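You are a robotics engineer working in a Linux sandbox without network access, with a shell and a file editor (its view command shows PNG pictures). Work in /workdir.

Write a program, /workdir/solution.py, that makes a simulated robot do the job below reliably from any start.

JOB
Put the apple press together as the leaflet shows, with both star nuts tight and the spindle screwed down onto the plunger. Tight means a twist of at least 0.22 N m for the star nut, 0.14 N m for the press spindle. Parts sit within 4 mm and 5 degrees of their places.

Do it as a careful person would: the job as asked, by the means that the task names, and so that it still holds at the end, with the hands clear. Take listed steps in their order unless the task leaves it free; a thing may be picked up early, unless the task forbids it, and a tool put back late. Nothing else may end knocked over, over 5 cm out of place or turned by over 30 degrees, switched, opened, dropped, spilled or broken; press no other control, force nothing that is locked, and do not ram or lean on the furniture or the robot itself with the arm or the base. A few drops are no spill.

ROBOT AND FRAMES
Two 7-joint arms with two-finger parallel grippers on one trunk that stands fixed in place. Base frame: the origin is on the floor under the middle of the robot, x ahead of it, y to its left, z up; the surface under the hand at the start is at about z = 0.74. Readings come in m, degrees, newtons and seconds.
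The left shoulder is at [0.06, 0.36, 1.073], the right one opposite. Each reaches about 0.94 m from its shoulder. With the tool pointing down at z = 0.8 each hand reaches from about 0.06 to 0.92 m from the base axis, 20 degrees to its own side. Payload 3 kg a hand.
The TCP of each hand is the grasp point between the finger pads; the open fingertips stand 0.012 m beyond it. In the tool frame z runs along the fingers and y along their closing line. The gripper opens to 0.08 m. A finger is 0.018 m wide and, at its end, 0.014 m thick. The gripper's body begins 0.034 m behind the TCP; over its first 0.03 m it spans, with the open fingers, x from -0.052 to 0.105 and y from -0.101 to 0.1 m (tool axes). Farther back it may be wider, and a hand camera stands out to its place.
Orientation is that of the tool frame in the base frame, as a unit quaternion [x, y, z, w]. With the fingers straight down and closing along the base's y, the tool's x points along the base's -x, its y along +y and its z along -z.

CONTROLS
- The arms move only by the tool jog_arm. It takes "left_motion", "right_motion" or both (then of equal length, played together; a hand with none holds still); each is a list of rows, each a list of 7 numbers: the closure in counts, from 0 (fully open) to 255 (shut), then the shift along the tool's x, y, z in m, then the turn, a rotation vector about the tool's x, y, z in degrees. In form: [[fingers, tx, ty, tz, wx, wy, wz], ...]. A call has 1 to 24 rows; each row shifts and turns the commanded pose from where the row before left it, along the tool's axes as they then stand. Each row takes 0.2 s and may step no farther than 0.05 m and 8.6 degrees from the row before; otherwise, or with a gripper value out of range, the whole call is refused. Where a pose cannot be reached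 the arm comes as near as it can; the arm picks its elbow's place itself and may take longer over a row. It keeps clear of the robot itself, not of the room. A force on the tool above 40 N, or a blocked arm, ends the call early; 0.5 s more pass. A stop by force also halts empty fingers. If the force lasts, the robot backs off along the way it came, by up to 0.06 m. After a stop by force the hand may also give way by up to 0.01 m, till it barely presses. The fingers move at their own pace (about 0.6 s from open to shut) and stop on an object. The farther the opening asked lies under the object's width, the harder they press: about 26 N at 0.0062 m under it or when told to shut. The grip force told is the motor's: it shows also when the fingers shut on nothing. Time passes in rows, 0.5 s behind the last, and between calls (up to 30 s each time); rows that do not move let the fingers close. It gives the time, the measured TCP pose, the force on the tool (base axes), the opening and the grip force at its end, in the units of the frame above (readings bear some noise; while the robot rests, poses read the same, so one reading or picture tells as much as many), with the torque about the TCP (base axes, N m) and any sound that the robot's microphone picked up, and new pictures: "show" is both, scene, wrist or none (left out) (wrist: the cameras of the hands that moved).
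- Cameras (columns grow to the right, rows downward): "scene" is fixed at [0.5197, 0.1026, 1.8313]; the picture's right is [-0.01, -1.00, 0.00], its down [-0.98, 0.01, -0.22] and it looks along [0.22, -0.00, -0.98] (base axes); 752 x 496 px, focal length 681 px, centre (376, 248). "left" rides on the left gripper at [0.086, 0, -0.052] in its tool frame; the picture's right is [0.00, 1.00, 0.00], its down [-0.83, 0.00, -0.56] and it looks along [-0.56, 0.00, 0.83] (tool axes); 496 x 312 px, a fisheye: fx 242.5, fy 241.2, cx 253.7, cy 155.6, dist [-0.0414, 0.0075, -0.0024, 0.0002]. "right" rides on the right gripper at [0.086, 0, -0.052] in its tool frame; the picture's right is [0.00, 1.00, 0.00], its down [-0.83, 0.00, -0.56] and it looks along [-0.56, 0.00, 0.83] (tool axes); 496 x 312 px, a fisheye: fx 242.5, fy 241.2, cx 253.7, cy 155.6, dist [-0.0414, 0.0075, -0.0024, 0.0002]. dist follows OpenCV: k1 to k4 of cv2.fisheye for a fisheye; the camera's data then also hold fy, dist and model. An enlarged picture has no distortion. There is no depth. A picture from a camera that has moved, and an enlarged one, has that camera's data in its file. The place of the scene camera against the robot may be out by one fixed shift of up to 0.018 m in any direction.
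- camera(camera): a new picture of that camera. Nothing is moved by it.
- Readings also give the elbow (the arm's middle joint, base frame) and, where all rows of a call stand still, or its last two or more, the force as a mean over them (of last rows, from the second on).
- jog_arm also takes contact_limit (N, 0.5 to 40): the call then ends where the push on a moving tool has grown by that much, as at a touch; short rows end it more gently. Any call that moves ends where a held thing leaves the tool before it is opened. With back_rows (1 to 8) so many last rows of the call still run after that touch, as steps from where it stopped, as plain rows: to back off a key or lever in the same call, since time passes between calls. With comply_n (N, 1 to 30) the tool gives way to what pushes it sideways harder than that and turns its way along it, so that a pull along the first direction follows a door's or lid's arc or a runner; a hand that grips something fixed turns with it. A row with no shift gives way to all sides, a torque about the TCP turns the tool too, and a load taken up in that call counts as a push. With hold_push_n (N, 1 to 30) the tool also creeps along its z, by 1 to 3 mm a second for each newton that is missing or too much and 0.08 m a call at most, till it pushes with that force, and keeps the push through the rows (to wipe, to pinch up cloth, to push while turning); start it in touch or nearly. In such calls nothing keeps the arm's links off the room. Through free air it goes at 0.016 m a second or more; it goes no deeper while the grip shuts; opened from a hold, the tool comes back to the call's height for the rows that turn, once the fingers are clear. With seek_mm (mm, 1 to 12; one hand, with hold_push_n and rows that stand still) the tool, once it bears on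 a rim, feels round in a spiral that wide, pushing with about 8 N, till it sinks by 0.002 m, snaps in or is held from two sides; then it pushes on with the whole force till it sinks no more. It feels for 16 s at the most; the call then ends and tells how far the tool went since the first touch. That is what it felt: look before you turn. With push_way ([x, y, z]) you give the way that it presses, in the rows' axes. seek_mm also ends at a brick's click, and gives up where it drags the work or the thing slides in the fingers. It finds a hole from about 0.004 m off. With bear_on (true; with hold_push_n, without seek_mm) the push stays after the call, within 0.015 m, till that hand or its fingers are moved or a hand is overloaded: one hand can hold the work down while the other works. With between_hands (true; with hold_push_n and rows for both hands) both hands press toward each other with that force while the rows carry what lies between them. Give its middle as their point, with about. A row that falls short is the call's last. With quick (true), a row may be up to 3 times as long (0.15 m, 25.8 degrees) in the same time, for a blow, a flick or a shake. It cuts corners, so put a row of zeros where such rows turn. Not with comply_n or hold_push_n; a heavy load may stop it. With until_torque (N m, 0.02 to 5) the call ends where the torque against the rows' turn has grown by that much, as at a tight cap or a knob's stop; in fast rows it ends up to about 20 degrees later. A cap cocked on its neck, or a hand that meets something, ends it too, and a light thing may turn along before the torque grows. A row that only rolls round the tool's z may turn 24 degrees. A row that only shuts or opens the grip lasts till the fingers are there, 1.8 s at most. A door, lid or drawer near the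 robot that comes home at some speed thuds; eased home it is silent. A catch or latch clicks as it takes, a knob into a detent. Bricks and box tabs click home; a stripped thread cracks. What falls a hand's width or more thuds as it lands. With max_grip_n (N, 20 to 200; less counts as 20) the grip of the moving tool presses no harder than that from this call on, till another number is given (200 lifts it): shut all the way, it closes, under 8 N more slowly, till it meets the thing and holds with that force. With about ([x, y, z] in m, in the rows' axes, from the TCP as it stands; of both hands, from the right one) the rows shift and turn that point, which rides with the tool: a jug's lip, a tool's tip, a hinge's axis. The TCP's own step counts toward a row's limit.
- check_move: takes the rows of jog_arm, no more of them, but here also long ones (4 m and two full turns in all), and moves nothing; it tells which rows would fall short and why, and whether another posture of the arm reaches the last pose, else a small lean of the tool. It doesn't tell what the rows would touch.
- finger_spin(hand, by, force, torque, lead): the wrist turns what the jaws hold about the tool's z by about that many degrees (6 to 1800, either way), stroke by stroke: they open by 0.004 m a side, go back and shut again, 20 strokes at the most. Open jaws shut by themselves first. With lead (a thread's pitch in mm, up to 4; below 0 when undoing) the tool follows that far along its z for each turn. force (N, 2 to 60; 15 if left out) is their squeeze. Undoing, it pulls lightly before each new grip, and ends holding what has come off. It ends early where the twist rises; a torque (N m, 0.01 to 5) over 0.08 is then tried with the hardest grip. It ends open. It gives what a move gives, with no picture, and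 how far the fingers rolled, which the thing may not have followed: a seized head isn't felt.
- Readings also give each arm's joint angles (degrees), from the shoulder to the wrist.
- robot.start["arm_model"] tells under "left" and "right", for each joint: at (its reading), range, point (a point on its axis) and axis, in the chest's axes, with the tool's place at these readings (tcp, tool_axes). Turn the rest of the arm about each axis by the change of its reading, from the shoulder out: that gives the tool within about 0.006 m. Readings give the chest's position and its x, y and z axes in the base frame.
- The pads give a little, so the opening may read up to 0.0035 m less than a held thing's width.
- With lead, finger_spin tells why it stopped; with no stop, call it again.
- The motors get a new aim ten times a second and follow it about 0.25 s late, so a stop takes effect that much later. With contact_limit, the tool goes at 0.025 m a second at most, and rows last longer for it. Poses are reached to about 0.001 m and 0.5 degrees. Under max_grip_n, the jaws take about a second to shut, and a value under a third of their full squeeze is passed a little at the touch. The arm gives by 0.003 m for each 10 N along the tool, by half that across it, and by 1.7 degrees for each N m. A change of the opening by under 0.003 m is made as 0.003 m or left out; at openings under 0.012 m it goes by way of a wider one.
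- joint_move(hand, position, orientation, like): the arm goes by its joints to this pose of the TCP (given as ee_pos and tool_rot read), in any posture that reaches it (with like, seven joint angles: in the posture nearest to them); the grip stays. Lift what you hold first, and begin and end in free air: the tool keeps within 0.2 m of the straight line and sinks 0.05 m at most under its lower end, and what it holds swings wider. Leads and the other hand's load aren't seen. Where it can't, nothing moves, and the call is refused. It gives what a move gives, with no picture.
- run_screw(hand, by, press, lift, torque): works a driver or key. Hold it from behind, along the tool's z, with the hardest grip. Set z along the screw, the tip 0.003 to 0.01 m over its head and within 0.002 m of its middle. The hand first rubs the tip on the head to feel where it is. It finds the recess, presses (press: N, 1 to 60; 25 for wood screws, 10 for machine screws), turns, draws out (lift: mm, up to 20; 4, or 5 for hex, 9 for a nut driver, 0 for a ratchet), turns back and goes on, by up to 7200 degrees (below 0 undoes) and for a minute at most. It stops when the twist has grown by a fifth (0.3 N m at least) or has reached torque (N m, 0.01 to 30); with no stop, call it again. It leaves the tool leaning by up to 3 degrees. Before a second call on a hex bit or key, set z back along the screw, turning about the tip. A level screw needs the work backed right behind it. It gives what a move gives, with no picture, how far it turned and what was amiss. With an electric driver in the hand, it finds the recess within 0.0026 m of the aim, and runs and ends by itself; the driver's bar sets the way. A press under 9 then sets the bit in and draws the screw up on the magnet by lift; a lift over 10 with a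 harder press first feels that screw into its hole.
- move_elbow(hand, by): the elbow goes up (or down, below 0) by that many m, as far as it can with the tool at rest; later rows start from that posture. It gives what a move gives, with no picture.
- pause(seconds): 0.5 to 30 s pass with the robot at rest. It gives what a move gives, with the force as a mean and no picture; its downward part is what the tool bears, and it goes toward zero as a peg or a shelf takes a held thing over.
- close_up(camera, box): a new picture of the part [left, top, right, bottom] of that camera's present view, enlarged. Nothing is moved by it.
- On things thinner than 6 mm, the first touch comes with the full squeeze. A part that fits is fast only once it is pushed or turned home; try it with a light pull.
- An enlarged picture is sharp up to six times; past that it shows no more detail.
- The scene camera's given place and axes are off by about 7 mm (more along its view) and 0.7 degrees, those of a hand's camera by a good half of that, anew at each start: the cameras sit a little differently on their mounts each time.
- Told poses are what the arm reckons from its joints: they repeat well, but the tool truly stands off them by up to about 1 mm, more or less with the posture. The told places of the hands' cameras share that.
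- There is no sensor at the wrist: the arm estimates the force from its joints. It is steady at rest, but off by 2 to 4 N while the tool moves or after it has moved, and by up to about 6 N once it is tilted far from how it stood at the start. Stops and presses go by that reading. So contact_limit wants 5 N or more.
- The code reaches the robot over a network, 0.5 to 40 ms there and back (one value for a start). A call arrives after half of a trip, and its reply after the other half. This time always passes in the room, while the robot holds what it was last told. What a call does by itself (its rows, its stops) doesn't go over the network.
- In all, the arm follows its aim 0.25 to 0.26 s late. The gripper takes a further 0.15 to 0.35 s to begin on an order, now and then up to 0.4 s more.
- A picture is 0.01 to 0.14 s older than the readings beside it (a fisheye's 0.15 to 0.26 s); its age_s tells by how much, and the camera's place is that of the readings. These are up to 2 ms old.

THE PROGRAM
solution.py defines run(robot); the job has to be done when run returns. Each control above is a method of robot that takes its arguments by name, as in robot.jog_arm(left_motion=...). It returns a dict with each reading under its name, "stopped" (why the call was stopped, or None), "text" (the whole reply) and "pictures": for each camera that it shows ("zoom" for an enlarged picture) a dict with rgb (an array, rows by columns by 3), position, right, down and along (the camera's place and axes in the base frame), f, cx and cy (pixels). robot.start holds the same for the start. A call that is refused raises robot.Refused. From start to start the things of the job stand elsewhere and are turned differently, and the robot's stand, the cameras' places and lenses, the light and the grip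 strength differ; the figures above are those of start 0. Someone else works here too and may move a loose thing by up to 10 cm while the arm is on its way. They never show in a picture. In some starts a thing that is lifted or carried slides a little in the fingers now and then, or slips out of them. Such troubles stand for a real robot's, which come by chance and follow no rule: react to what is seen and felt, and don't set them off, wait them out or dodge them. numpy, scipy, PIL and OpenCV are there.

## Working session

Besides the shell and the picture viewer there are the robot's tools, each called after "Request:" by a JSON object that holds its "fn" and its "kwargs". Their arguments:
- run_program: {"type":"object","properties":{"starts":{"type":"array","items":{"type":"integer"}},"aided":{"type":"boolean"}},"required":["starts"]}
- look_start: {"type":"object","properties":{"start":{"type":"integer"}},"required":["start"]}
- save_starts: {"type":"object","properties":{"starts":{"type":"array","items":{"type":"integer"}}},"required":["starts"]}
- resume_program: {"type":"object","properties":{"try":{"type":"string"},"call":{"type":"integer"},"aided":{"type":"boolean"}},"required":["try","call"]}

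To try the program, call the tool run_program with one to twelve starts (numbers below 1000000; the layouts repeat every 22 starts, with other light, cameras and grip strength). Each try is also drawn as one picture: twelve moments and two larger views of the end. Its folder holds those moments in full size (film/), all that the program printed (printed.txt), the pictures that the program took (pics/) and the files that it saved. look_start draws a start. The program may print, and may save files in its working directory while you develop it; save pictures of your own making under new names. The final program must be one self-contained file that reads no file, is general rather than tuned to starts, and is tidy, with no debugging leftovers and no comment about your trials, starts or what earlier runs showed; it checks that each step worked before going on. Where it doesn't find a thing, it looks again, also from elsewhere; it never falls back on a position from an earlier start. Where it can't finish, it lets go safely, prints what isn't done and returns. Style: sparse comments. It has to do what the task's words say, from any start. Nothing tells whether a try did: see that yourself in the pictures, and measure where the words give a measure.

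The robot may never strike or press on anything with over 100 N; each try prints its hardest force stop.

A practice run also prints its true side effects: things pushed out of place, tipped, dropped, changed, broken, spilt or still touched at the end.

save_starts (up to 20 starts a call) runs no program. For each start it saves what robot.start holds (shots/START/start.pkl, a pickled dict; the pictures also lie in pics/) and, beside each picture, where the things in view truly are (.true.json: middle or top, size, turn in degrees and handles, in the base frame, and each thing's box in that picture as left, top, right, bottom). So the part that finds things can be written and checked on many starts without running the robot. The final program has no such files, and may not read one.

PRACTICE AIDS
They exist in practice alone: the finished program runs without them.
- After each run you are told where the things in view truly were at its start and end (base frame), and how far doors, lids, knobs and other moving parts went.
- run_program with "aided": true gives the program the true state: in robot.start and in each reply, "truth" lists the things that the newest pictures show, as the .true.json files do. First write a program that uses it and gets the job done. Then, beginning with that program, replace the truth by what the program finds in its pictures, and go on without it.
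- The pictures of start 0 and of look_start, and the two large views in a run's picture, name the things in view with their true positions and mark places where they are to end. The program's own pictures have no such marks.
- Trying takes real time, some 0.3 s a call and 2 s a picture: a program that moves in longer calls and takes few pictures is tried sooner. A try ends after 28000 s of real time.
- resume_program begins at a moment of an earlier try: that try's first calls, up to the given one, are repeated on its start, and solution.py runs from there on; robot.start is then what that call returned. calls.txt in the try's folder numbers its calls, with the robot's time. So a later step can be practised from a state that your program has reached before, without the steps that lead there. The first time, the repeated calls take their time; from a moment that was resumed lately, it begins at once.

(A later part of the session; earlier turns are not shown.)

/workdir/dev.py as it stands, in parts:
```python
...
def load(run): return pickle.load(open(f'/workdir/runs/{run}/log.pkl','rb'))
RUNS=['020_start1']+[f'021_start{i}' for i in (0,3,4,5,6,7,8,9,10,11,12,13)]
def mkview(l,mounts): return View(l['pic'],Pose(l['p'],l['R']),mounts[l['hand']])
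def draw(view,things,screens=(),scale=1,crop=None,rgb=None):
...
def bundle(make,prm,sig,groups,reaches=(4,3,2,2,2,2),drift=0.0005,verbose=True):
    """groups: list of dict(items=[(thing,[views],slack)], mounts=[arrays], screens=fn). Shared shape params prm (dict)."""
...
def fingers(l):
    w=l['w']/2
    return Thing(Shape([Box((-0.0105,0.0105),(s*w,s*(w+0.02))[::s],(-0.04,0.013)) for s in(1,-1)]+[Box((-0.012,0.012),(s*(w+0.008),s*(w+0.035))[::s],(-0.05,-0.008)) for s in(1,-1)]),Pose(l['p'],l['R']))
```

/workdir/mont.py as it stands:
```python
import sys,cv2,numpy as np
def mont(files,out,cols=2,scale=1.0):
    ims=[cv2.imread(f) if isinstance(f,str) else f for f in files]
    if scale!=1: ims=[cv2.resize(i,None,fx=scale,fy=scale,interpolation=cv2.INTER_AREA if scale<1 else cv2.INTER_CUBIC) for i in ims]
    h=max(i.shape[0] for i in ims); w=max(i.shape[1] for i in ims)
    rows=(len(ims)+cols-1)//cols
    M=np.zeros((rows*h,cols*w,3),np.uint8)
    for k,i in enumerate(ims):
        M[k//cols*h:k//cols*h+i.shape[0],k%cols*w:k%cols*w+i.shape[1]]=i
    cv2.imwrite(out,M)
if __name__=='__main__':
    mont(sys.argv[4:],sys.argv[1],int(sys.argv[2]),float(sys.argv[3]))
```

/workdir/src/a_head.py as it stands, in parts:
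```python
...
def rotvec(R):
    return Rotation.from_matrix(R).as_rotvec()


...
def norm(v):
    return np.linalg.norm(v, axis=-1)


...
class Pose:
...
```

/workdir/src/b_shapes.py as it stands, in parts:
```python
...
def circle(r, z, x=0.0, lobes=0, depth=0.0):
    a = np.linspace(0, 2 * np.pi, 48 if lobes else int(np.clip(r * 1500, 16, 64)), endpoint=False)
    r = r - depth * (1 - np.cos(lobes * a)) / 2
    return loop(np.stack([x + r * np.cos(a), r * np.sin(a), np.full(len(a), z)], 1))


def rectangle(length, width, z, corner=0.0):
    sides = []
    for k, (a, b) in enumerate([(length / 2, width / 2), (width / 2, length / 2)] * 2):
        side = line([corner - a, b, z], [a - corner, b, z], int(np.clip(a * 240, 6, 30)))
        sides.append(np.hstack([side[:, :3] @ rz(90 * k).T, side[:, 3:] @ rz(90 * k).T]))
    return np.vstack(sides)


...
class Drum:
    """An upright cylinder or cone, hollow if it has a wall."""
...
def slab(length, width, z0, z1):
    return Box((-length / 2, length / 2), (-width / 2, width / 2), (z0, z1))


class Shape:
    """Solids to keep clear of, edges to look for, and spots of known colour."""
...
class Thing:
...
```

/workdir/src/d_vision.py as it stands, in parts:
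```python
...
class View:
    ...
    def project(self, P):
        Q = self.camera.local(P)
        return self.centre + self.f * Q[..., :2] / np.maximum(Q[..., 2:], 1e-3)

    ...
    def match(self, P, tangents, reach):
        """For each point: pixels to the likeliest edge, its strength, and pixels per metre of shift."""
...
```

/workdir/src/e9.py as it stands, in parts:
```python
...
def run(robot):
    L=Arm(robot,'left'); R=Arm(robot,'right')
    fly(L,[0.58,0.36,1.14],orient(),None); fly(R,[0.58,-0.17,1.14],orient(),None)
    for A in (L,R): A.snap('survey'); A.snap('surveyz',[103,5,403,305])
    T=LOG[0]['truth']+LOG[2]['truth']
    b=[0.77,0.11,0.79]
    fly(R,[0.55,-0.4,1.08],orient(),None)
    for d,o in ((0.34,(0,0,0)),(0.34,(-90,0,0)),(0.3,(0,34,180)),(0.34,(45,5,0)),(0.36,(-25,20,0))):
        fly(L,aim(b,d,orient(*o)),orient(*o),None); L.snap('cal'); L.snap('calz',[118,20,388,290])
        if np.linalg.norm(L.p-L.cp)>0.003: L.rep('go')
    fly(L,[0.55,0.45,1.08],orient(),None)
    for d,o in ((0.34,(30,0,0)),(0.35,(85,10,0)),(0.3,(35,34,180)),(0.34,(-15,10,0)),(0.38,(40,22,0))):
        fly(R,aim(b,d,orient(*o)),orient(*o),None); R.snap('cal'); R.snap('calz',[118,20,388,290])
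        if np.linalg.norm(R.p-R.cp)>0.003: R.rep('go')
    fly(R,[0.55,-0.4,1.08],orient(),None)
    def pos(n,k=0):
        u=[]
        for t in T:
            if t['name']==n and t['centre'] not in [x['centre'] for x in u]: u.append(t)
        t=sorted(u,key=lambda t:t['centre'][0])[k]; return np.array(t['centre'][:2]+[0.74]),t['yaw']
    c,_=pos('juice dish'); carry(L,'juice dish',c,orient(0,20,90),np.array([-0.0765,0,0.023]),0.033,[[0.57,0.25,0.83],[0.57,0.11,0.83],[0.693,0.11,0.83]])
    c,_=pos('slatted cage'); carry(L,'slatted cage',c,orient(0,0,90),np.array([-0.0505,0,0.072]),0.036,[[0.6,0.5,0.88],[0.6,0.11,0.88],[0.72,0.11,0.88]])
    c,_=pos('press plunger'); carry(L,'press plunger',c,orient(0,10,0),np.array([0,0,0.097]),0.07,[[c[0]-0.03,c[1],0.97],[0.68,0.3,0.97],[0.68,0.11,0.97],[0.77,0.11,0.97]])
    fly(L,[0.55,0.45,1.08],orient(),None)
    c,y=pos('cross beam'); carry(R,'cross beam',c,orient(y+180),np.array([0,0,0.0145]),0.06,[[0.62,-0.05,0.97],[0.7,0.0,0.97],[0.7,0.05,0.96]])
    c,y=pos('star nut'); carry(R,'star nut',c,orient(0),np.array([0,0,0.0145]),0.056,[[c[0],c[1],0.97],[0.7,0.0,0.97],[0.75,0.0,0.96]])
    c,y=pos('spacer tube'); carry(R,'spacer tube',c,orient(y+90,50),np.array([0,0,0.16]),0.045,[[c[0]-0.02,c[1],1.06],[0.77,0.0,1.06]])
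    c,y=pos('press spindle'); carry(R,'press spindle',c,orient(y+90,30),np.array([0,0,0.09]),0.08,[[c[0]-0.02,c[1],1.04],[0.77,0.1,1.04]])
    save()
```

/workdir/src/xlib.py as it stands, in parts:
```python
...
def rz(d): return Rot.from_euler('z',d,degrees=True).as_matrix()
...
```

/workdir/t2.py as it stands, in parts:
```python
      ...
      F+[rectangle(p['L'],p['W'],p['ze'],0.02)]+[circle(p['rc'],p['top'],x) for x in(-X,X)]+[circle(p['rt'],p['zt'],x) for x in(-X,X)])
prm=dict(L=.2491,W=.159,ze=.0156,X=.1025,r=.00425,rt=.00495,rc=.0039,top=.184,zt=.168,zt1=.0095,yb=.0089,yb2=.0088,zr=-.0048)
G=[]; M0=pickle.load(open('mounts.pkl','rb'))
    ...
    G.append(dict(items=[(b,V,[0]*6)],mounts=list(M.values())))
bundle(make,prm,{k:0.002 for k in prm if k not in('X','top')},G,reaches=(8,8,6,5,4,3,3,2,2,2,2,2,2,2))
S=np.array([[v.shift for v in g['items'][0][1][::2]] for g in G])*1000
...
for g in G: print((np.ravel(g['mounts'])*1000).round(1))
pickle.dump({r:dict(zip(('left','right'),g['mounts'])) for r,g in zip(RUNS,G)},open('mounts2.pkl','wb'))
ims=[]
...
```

View /workdir/v/a.png

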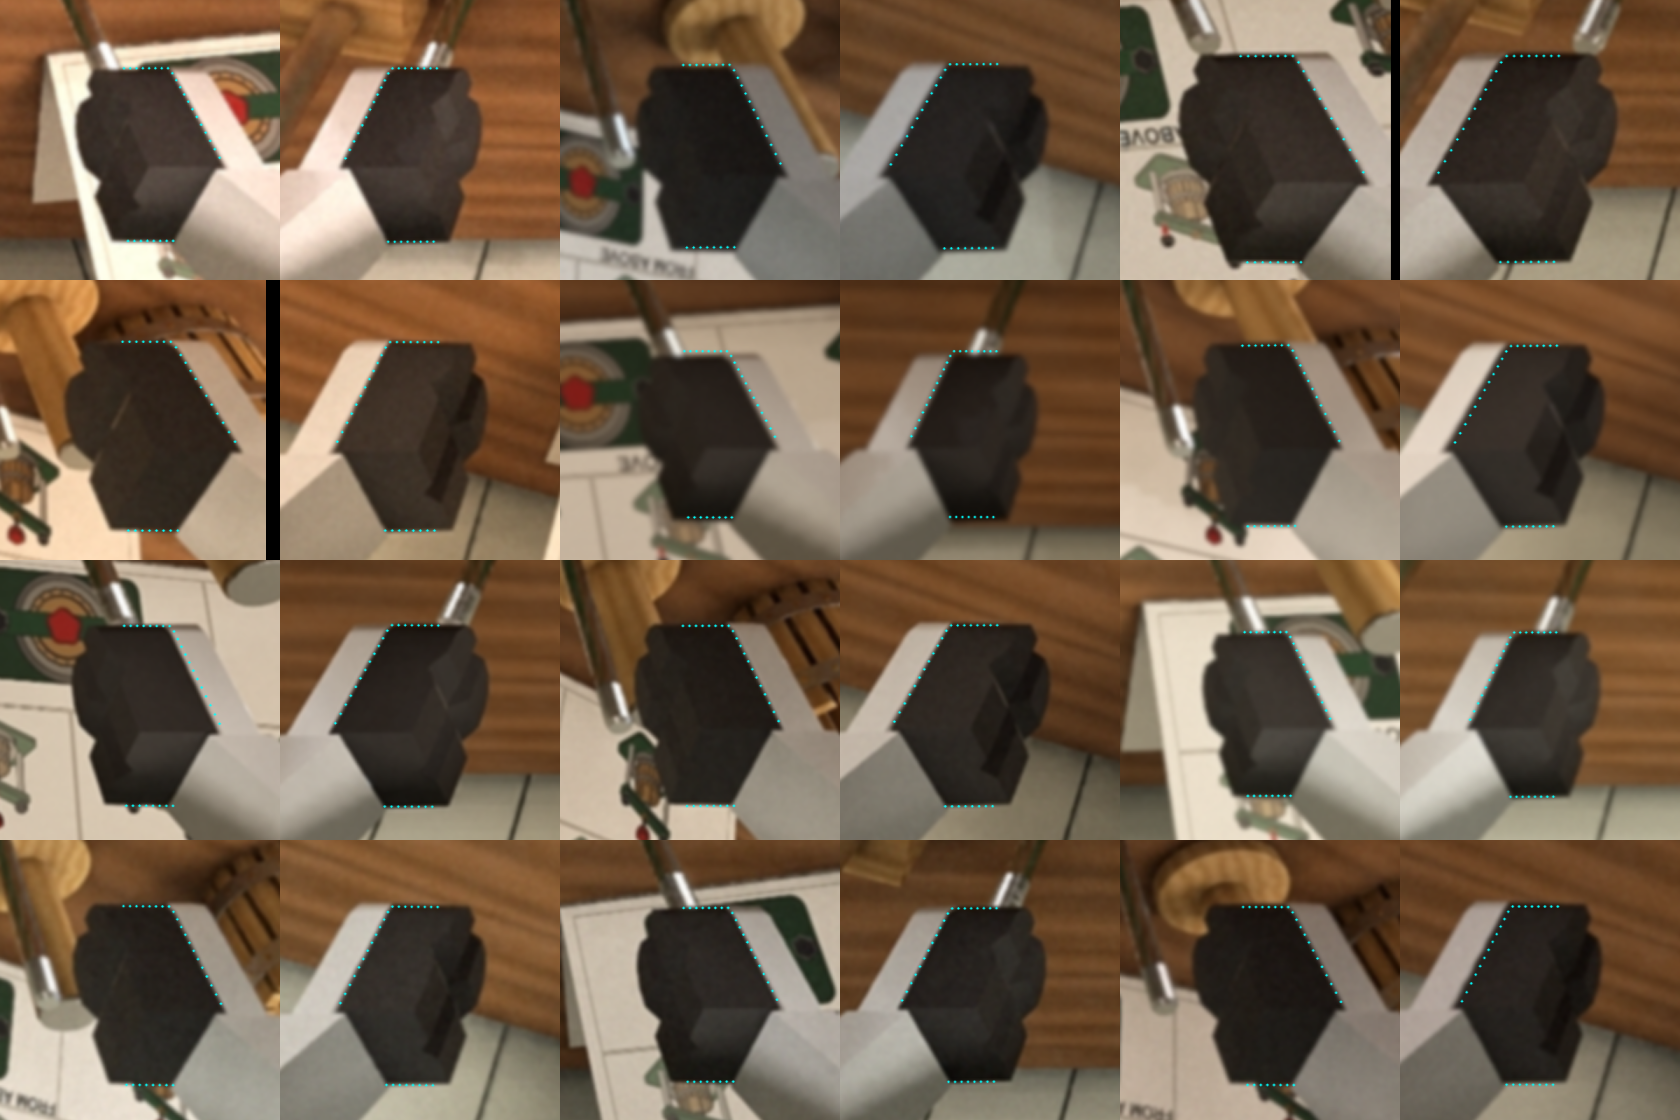

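```bash
cd /workdir; sed -i "s/zt1=.0095,yb=.0089,yb2=.0088,zr=-.0048/zt1=.0096,yb=.0089,yb2=.0088,zr=-.0051/; s/reaches=(8,8,6,5,4,3,3,2,2,2,2,2,2,2)/reaches=(8,8,6,5,4,3,3,2,2,2,2,2,2,2)/; s/not in('X','top')/not in('X','top','ze','rc','zt')/" t2.py
cat >> t2.py <<'E'
for r,g in zip(RUNS,G):
  t,V,_=g['items'][0]
  for k in (1,11):
    v=V[k]; E=t.shape.edges[:6]; out=[]
    for e in E:
        out.append(np.median(v.match(t.pose.at(e[:,:3]),e[:,3:]@t.pose.R.T,4)[0]))
    print(r,np.round(out,1),v.f,v.centre,'%.3f'%v.grain)
E
python3 t2.py | awk 'NR==14 || NR>47'
```

```text
2 rms 0.45 L=248.85 W=158.86 r=4.23 rt=4.98 zt1=9.70 yb=8.83 yb2=8.67 zr=-4.95
020_start1 [-2.1 -0.1 -0.  -0.  -0.2 -0.3] 332.9 [249.5 249.3] 0.024
020_start1 [ 1.  -0.3  1.2 -0.6 -0.7 -0.8] 332.9 [249.5 249.3] 0.021
021_start0 [-0.7 -0.5 -0.4  1.2 -1.1  0. ] 332.9 [249.5 249.3] 0.024
021_start0 [ 0.6 -0.1 -0.1 -0.1  0.3 -0.1] 332.9 [249.5 249.3] 0.021
021_start3 [ 2.5 -1.8  0.9 -2.1  1.  -1.6] 332.9 [249.5 249.3] 0.018
021_start3 [-0.9 -0.9 -0.9  0.4 -2.1  0.3] 332.9 [249.5 249.3] 0.017
021_start4 [-0.1 -2.1 -0.4  0.3 -0.   0. ] 332.9 [249.5 249.3] 0.020
021_start4 [-0.2 -0.2 -0.9  0.7 -0.   0.6] 332.9 [249.5 249.3] 0.021
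021_start5 [ 0.7 -0.8  0.2 -0.2  0.9  0.2] 332.9 [249.5 249.3] 0.020
021_start5 [-0.4 -0.2 -0.4  0.8  0.   0.8] 332.9 [249.5 249.3] 0.022
021_start6 [-0.8 -0.3  0.3  0.3  0.3  0.1] 332.9 [249.5 249.3] 0.025
021_start6 [-1.1 -0.1 -0.5  1.5 -2.1  1.3] 332.9 [249.5 249.3] 0.023
021_start7 [ 0.5  0.3 -0.1 -0.2  0.  -0.1] 332.9 [249.5 249.3] 0.023
021_start7 [-0.2  0.2  0.6  0.2 -0.7 -0.4] 332.9 [249.5 249.3] 0.019
021_start8 [ 2.1 -0.2  1.6 -1.   2.  -1.2] 332.9 [249.5 249.3] 0.021
021_start8 [ 0.5 -0.3  1.  -0.4  0.  -0.9] 332.9 [249.5 249.3] 0.023
021_start9 [ 0.1 -0.8 -0.  -0.2 -0.3 -0.2] 332.9 [249.5 249.3] 0.020
021_start9 [-0.6  0.8  0.4  0.1 -0.  -0.5] 332.9 [249.5 249.3] 0.018
021_start10 [ 0.7  0.  -0.1 -0.  -0.2  0.3] 332.9 [249.5 249.3] 0.021
021_start10 [-1.   0.1 -1.1  1.5 -0.7  1.3] 332.9 [249.5 249.3] 0.017
021_start11 [-0.7  0.2 -1.1  1.2  0.2  1.2] 332.9 [249.5 249.3] 0.018
021_start11 [ 1.2 -3.1  1.9 -1.1 -1.7 -1.7] 332.9 [249.5 249.3] 0.022
021_start12 [ 0.6  0.1  0.8 -1.4  0.4 -2.1] 332.9 [249.5 249.3] 0.020
021_start12 [-1.1 -0.6 -1.7  0.8 -1.   1.2] 332.9 [249.5 249.3] 0.017
021_start13 [-0.6 -0.7 -0.2  0.9 -1.  -0. ] 332.9 [249.5 249.3] 0.020
021_start13 [-0.8 -0.6  0.3  1.1 -2.2  0.2] 332.9 [249.5 249.3] 0.019
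```

```bash
cd /workdir; python3 - <<'E'
from dev import *
L=load('021_start3'); M={'left':np.zeros(6),'right':np.zeros(6)}
for l in L[:30]:
    v=mkview(l,M); print(l['tag'],l['hand'],v.told.p*1000,np.degrees(rotvec(v.told.R)),l['pic']['age_s'])
E
```

```text
survey left [ 85.7   0.4 -52.5] [-26.7018 -26.8213  87.0141] 0.221
surveyz left [ 85.6   0.4 -52.5] [-26.7018 -26.8213  87.0141] 0.208
survey right [ 86.1964  -0.2    -51.8725] [-26.6355 -26.7838  87.068 ] 0.162
surveyz right [ 86.0966  -0.2    -51.7723] [-26.62   -26.777   87.0705] 0.159
cal left [ 85.7   0.4 -52.5] [-26.6938 -26.8033  87.0254] 0.196
calz left [ 85.7   0.4 -52.6] [-26.6975 -26.8113  87.0194] 0.206
cal left [ 86.9987   0.4982 -52.3013] [-26.7858 -26.8732  86.9581] 0.209
calz left [ 86.9987   0.4982 -52.3013] [-26.7854 -26.8729  86.9526] 0.195
cal left [ 87.1201  -0.3363 -51.9951] [-26.9247 -26.7582  86.9756] 0.197
calz left [ 87.0642  -0.3363 -51.9122] [-26.9275 -26.7637  86.9691] 0.217
cal left [ 85.6848  -0.1188 -52.2331] [-26.7123 -26.7449  87.044 ] 0.221
calz left [ 85.623   -0.0479 -52.1274] [-26.7147 -26.7436  87.0527] 0.208
cal left [ 86.1875   0.4627 -52.1421] [-26.7133 -26.8651  86.9251] 0.211
calz left [ 86.1875   0.4627 -52.1421] [-26.7086 -26.8563  86.9229] 0.198
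cal right [ 86.5845  -0.38   -51.9873] [-26.6982 -26.8003  87.0379] 0.162
calz right [ 86.5845  -0.38   -51.9873] [-26.7016 -26.8058  87.0422] 0.172
cal right [ 86.5912  -0.0454 -51.9267] [-26.7678 -26.7474  87.0904] 0.185
calz right [ 86.5996   0.0542 -51.928 ] [-26.7633 -26.7489  87.092 ] 0.162
cal right [ 86.3311  -0.063  -52.0741] [-26.9316 -26.7226  87.0396] 0.163
calz right [ 86.3311  -0.063  -52.0741] [-26.9285 -26.7277  87.0461] 0.183
cal right [ 86.4719  -0.1637 -51.9018] [-26.8063 -26.8886  87.0052] 0.177
calz right [ 86.4719  -0.1637 -51.9018] [-26.8062 -26.8849  86.9998] 0.163
cal right [ 86.0583   0.0483 -52.1044] [-26.6653 -26.7117  87.0446] 0.177
calz right [ 86.0583   0.0483 -52.1044] [-26.6626 -26.7116  87.0449] 0.163
juice dish pre left [ 86.7541   0.3893 -52.4336] [-26.8085 -26.8457  86.9139] 0.21
juice dish pre left [ 86.7542   0.4832 -52.3991] [-26.7866 -26.8592  86.9062] 0.196
juice dish held left [ 86.4875   0.0762 -52.052 ] [-26.9245 -26.798   86.8629] 0.211
slatted cage pre left [ 86.7049   0.0397 -52.6922] [-26.8324 -26.8183  87.0299] 0.213
slatted cage pre left [ 86.7054   0.0395 -52.5922] [-26.8293 -26.8209  87.0262] 0.2
slatted cage held left [ 86.7   0.4 -52.3] [-26.8606 -26.9068  86.9992] 0.223
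```

```bash
cd /workdir; for s in 7 12; do grep -n BLOCKED runs/021_start$s/printed.txt | cut -c1-250; grep -n -i "stop\|contact" runs/021_start$s/calls.txt | head -3 | cut -c1-420; done; ls runs/021_start7; sed -n 1,3p runs/021_start7/calls.txt | cut -c1-300
```

```text
1:BLOCKED juice dish {'name': 'juice dish', 'centre': [0.639, 0.339, 0.755], 'size': [0.16, 0.16, 0.031], 'yaw': -89.0, 'tilt': 0, 'foot_top_z': [0.74, 0.771]}
1:BLOCKED juice dish {'name': 'juice dish', 'centre': [0.626, 0.368, 0.755], 'size': [0.16, 0.16, 0.031], 'yaw': -94.0, 'tilt': 0, 'foot_top_z': [0.74, 0.771]}
calls.txt
film
film.png
log.pkl
pics
printed.txt
solution.py
1 1.4 s jog_arm
2 2.7 s jog_arm
3 2.7 s camera
```

```bash
cd /workdir; cat > t3.py <<'E'
from dev import *
import sys
M0=pickle.load(open('mounts2.pkl','rb'))
def dish(p): return Shape([Drum(p['rb'],0,0.031,top=p['R'],wall=0.0025,outlined=False),Drum(0.043,0,0.008,outlined=False)],
    [circle(p['R'],p['H']),circle(p['ri'],p['zi']),circle(p['rc'],p['zc']),circle(p['rd'],p['zi'])])
def cage(p): return Shape([Drum(p['ro'],0,0.0851,wall=0.008)],[circle(p['ro'],p['H']),circle(p['ri'],p['H']),circle(p['ri'],0.0),circle(p['rh'],p['h1']),circle(p['rh'],p['h2'])])
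def plunger(p): return Shape([Drum(p['R'],0,p['h']),Drum(p['r'],0.0151,0.1131)],[circle(p['R'],p['h']),circle(p['R'],0.0005),circle(p['rc'],p['H']),circle(p['r'],p['h']+0.001),circle(p['r'],p['hs'])])
def beam(p): return Shape([slab(p['L'],p['W'],0,p['H']),Drum(p['rb'],0.0221,0.0295)],[rectangle(p['L'],p['W'],p['H']),rectangle(p['L'],p['W'],0),circle(p['rb'],p['hb']),circle(p['ri'],p['hb'])]+[circle(p['rh'],p['H'],x) for x in(-.1025,.1025)])
def nut(p): return Shape([Drum(0.0155,0.004,0.0215,outlined=False)],[circle(p['r'],p['z1'],0,6,p['d']),circle(p['r'],p['z0'],0,6,p['d']),circle(p['rt'],p['H'],0,6,p['dt'])])
def spindle(p): return Shape([Drum(0.0235,0.078,0.0955,outlined=False),Drum(p['rs'],0.0451,0.0751)],[circle(p['r'],p['z1'],0,5,p['d']),circle(p['r'],p['z0'],0,5,p['d']),circle(p['rt'],p['H'],0,5,p['dt'])])
def tube(p): return Shape([Drum(p['r'],0,0.1331,wall=0.005)],[circle(p['r'],p['H']),circle(p['r'],0),circle(p['ri'],p['H'])])
C={'juice dish':(dish,dict(R=.080,H=.031,rb=.069,ri=.066,zi=.004,rc=.0405,zc=.009,rd=.0445),0,0),
 'slatted cage':(cage,dict(ro=.054,ri=.046,H=.085,rh=.0555,h1=.072,h2=.02),0,0),
 'press plunger':(plunger,dict(R=.044,h=.0141,r=.017,rc=.0155,H=.116,hs=.113),0,0),
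 'cross beam':(beam,dict(L=.244,W=.036,H=.022,rb=.0151,hb=.030,ri=.0075,rh=.0056),0,0),
 'star nut':(nut,dict(r=.018,d=.0028,z1=.0195,z0=.005,rt=.016,dt=.0026,H=.022),0,6),
 'press spindle':(spindle,dict(r=.028,d=.004,z1=.093,z0=.078,rt=.025,dt=.004,H=.096,rs=.006),0.004,5),
 'spacer tube':(tube,dict(r=.0105,H=.133,ri=.006),0.045,0)}
ims=[]
for name in sys.argv[1:]:
  name=[n for n in C if name in n][0]
  make,prm,dz,lobes=C[name]; G=[]
  for run in RUNS:
    L=load(run); M=M0[run]
    ls=[l for l in L if l['tag']==name+' pre' and 'dist' not in l['pic']]
    if not ls: continue
    l=ls[0]; v=mkview(l,M); v.screens=[fingers(l)]
    ts=[t for t in l['truth'] if t['name']==name]
    if not ts: continue
    t=min(ts,key=lambda t:norm(v.project(np.array(t['centre']))-250))
    V=[v]
    for s in L[:4]:
        if s['tag']=='surveyz' and s['hand']==l['hand'] and any(u['name']==name and norm(np.subtract(u['centre'],t['centre']))<0.0015 for u in s['truth']): V.append(mkview(s,M))
    best=None
    for dy in (np.arange(0,360/lobes,6) if lobes else [0]):
        b=Thing(make(prm),Pose(t['centre'][:2]+[0.74+dz],rz(t['yaw']+dy)))
        q=fit(V,b,[.001,.001,0,0,0,0.03],reaches=(6,4,3))
        if best is None or q>best[0]: best=q,b,dy
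    print(round(best[0],2),best[2],end=' | ')
    G.append(dict(items=[(best[1],V,[.0005,.0005,0,0,0,0.02])],mounts=[]))
  print()
  bundle(make,prm,{k:0.002 for k in prm},G,reaches=(8,6,5,4,3,3,2,2,2),drift=0.0004,verbose=False)
  print(name,{k:round(float(x)*1000,2) for k,x in prm.items()})
  for g in G[1:3]:
    b,V,_=g['items'][0]; ims.append(draw(V[0],[b],scale=2,crop=(b.pose.at([0,0,prm['H']*0.6]),490 if not lobes else 300)))
mont(ims,'v/a.png',2,0.8)
E
python3 t3.py dish cage plunger
```

```text
0.67 0 | 0.57 0 | 0.66 0 | 0.67 0 | 0.57 0 | 0.54 0 | 0.6 0 | 0.67 0 | 0.67 0 | 0.65 0 | 0.52 0 | 0.72 0 | 0.61 0 | 
juice dish {'R': 79.91, 'H': 30.1, 'rb': 69.0, 'ri': 68.3, 'zi': 4.09, 'rc': 41.77, 'zc': 9.09, 'rd': 44.93}
0.66 0 | 0.67 0 | 0.58 0 | 0.73 0 | 0.78 0 | 0.64 0 | 0.66 0 | 0.69 0 | 0.6 0 | 0.7 0 | 0.75 0 | 0.69 0 | 0.74 0 | 
slatted cage {'ro': 54.66, 'ri': 46.5, 'H': 84.1, 'rh': 55.69, 'h1': 71.81, 'h2': 22.22}
0.77 0 | 0.71 0 | 0.75 0 | 0.78 0 | 0.7 0 | 0.82 0 | 0.59 0 | 0.6 0 | 0.67 0 | 0.78 0 | 0.76 0 | 0.84 0 | 0.83 0 | 
press plunger {'R': 43.95, 'h': 12.92, 'r': 17.15, 'rc': 16.02, 'H': 114.07, 'hs': 112.91}
```

View /workdir/v/a.png

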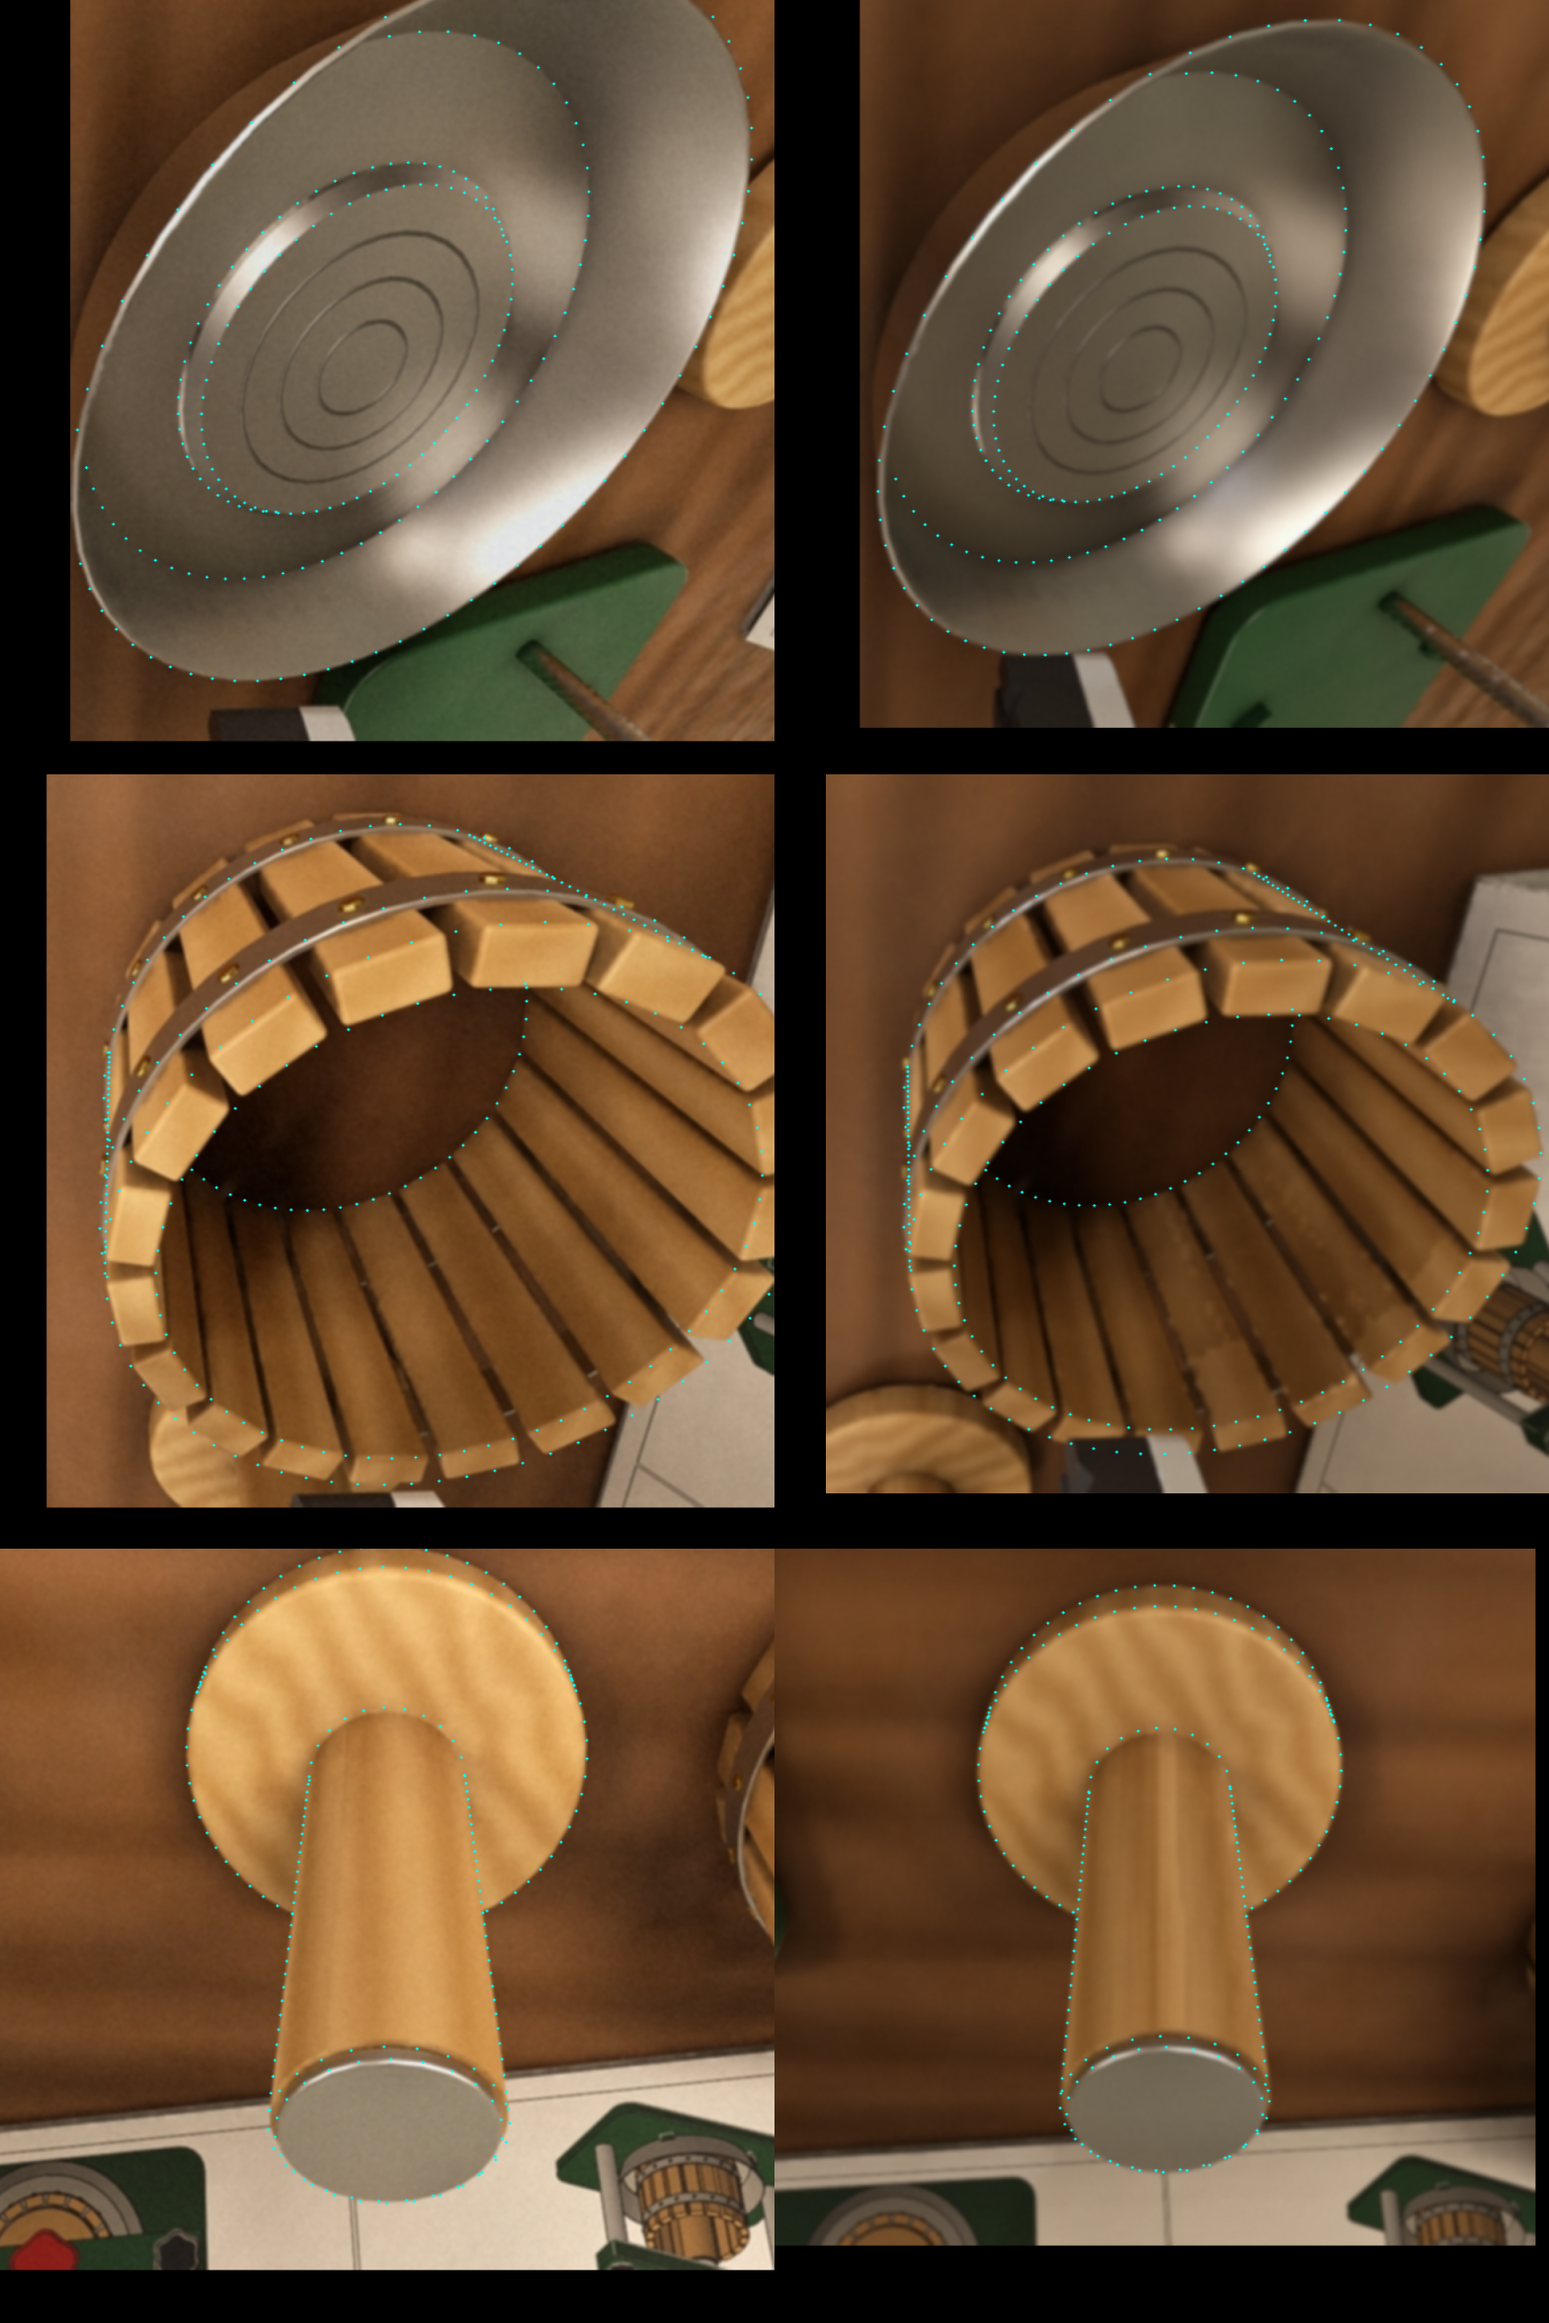

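```bash
cd /workdir; sed -i "s/mont(ims,'v\/a.png',2,0.8)/mont(ims,'v\/a.png',3,0.6)/" t3.py; python3 t3.py beam nut spindle tube
```

```text
0.75 0 | 0.83 0 | 0.79 0 | 0.83 0 | 0.86 0 | 0.77 0 | 0.81 0 | 0.88 0 | 0.75 0 | 0.87 0 | 0.88 0 | 0.82 0 | 0.83 0 | 
cross beam {'L': 243.35, 'W': 35.93, 'H': 21.07, 'rb': 14.81, 'hb': 30.19, 'ri': 7.11, 'rh': 4.17}
0.54 42.0 | 0.56 54.0 | 0.69 30.0 | 0.67 36.0 | 0.56 18.0 | 0.67 30.0 | 0.68 30.0 | 0.57 30.0 | 0.74 30.0 | 0.51 24.0 | 0.57 24.0 | 0.68 30.0 | 0.7 30.0 | 
star nut {'r': 18.54, 'd': 2.51, 'z1': 18.98, 'z0': 6.25, 'rt': 15.71, 'dt': 2.11, 'H': 22.33}
0.72 54.0 | 0.69 54.0 | 0.61 60.0 | 0.79 54.0 | 0.62 48.0 | 0.7 54.0 | 0.64 48.0 | 0.75 54.0 | 0.76 60.0 | 0.75 54.0 | 0.78 54.0 | 0.67 54.0 | 0.68 54.0 | 
press spindle {'r': 27.67, 'd': 3.66, 'z1': 92.83, 'z0': 77.89, 'rt': 24.86, 'dt': 3.37, 'H': 96.01, 'rs': 6.3}
0.71 0 | 0.7 0 | 0.72 0 | 0.77 0 | 0.8 0 | 0.72 0 | 0.74 0 | 0.73 0 | 0.79 0 | 0.72 0 | 0.76 0 | 0.79 0 | 0.75 0 | 
spacer tube {'r': 10.4, 'H': 131.26, 'ri': 3.68}
```

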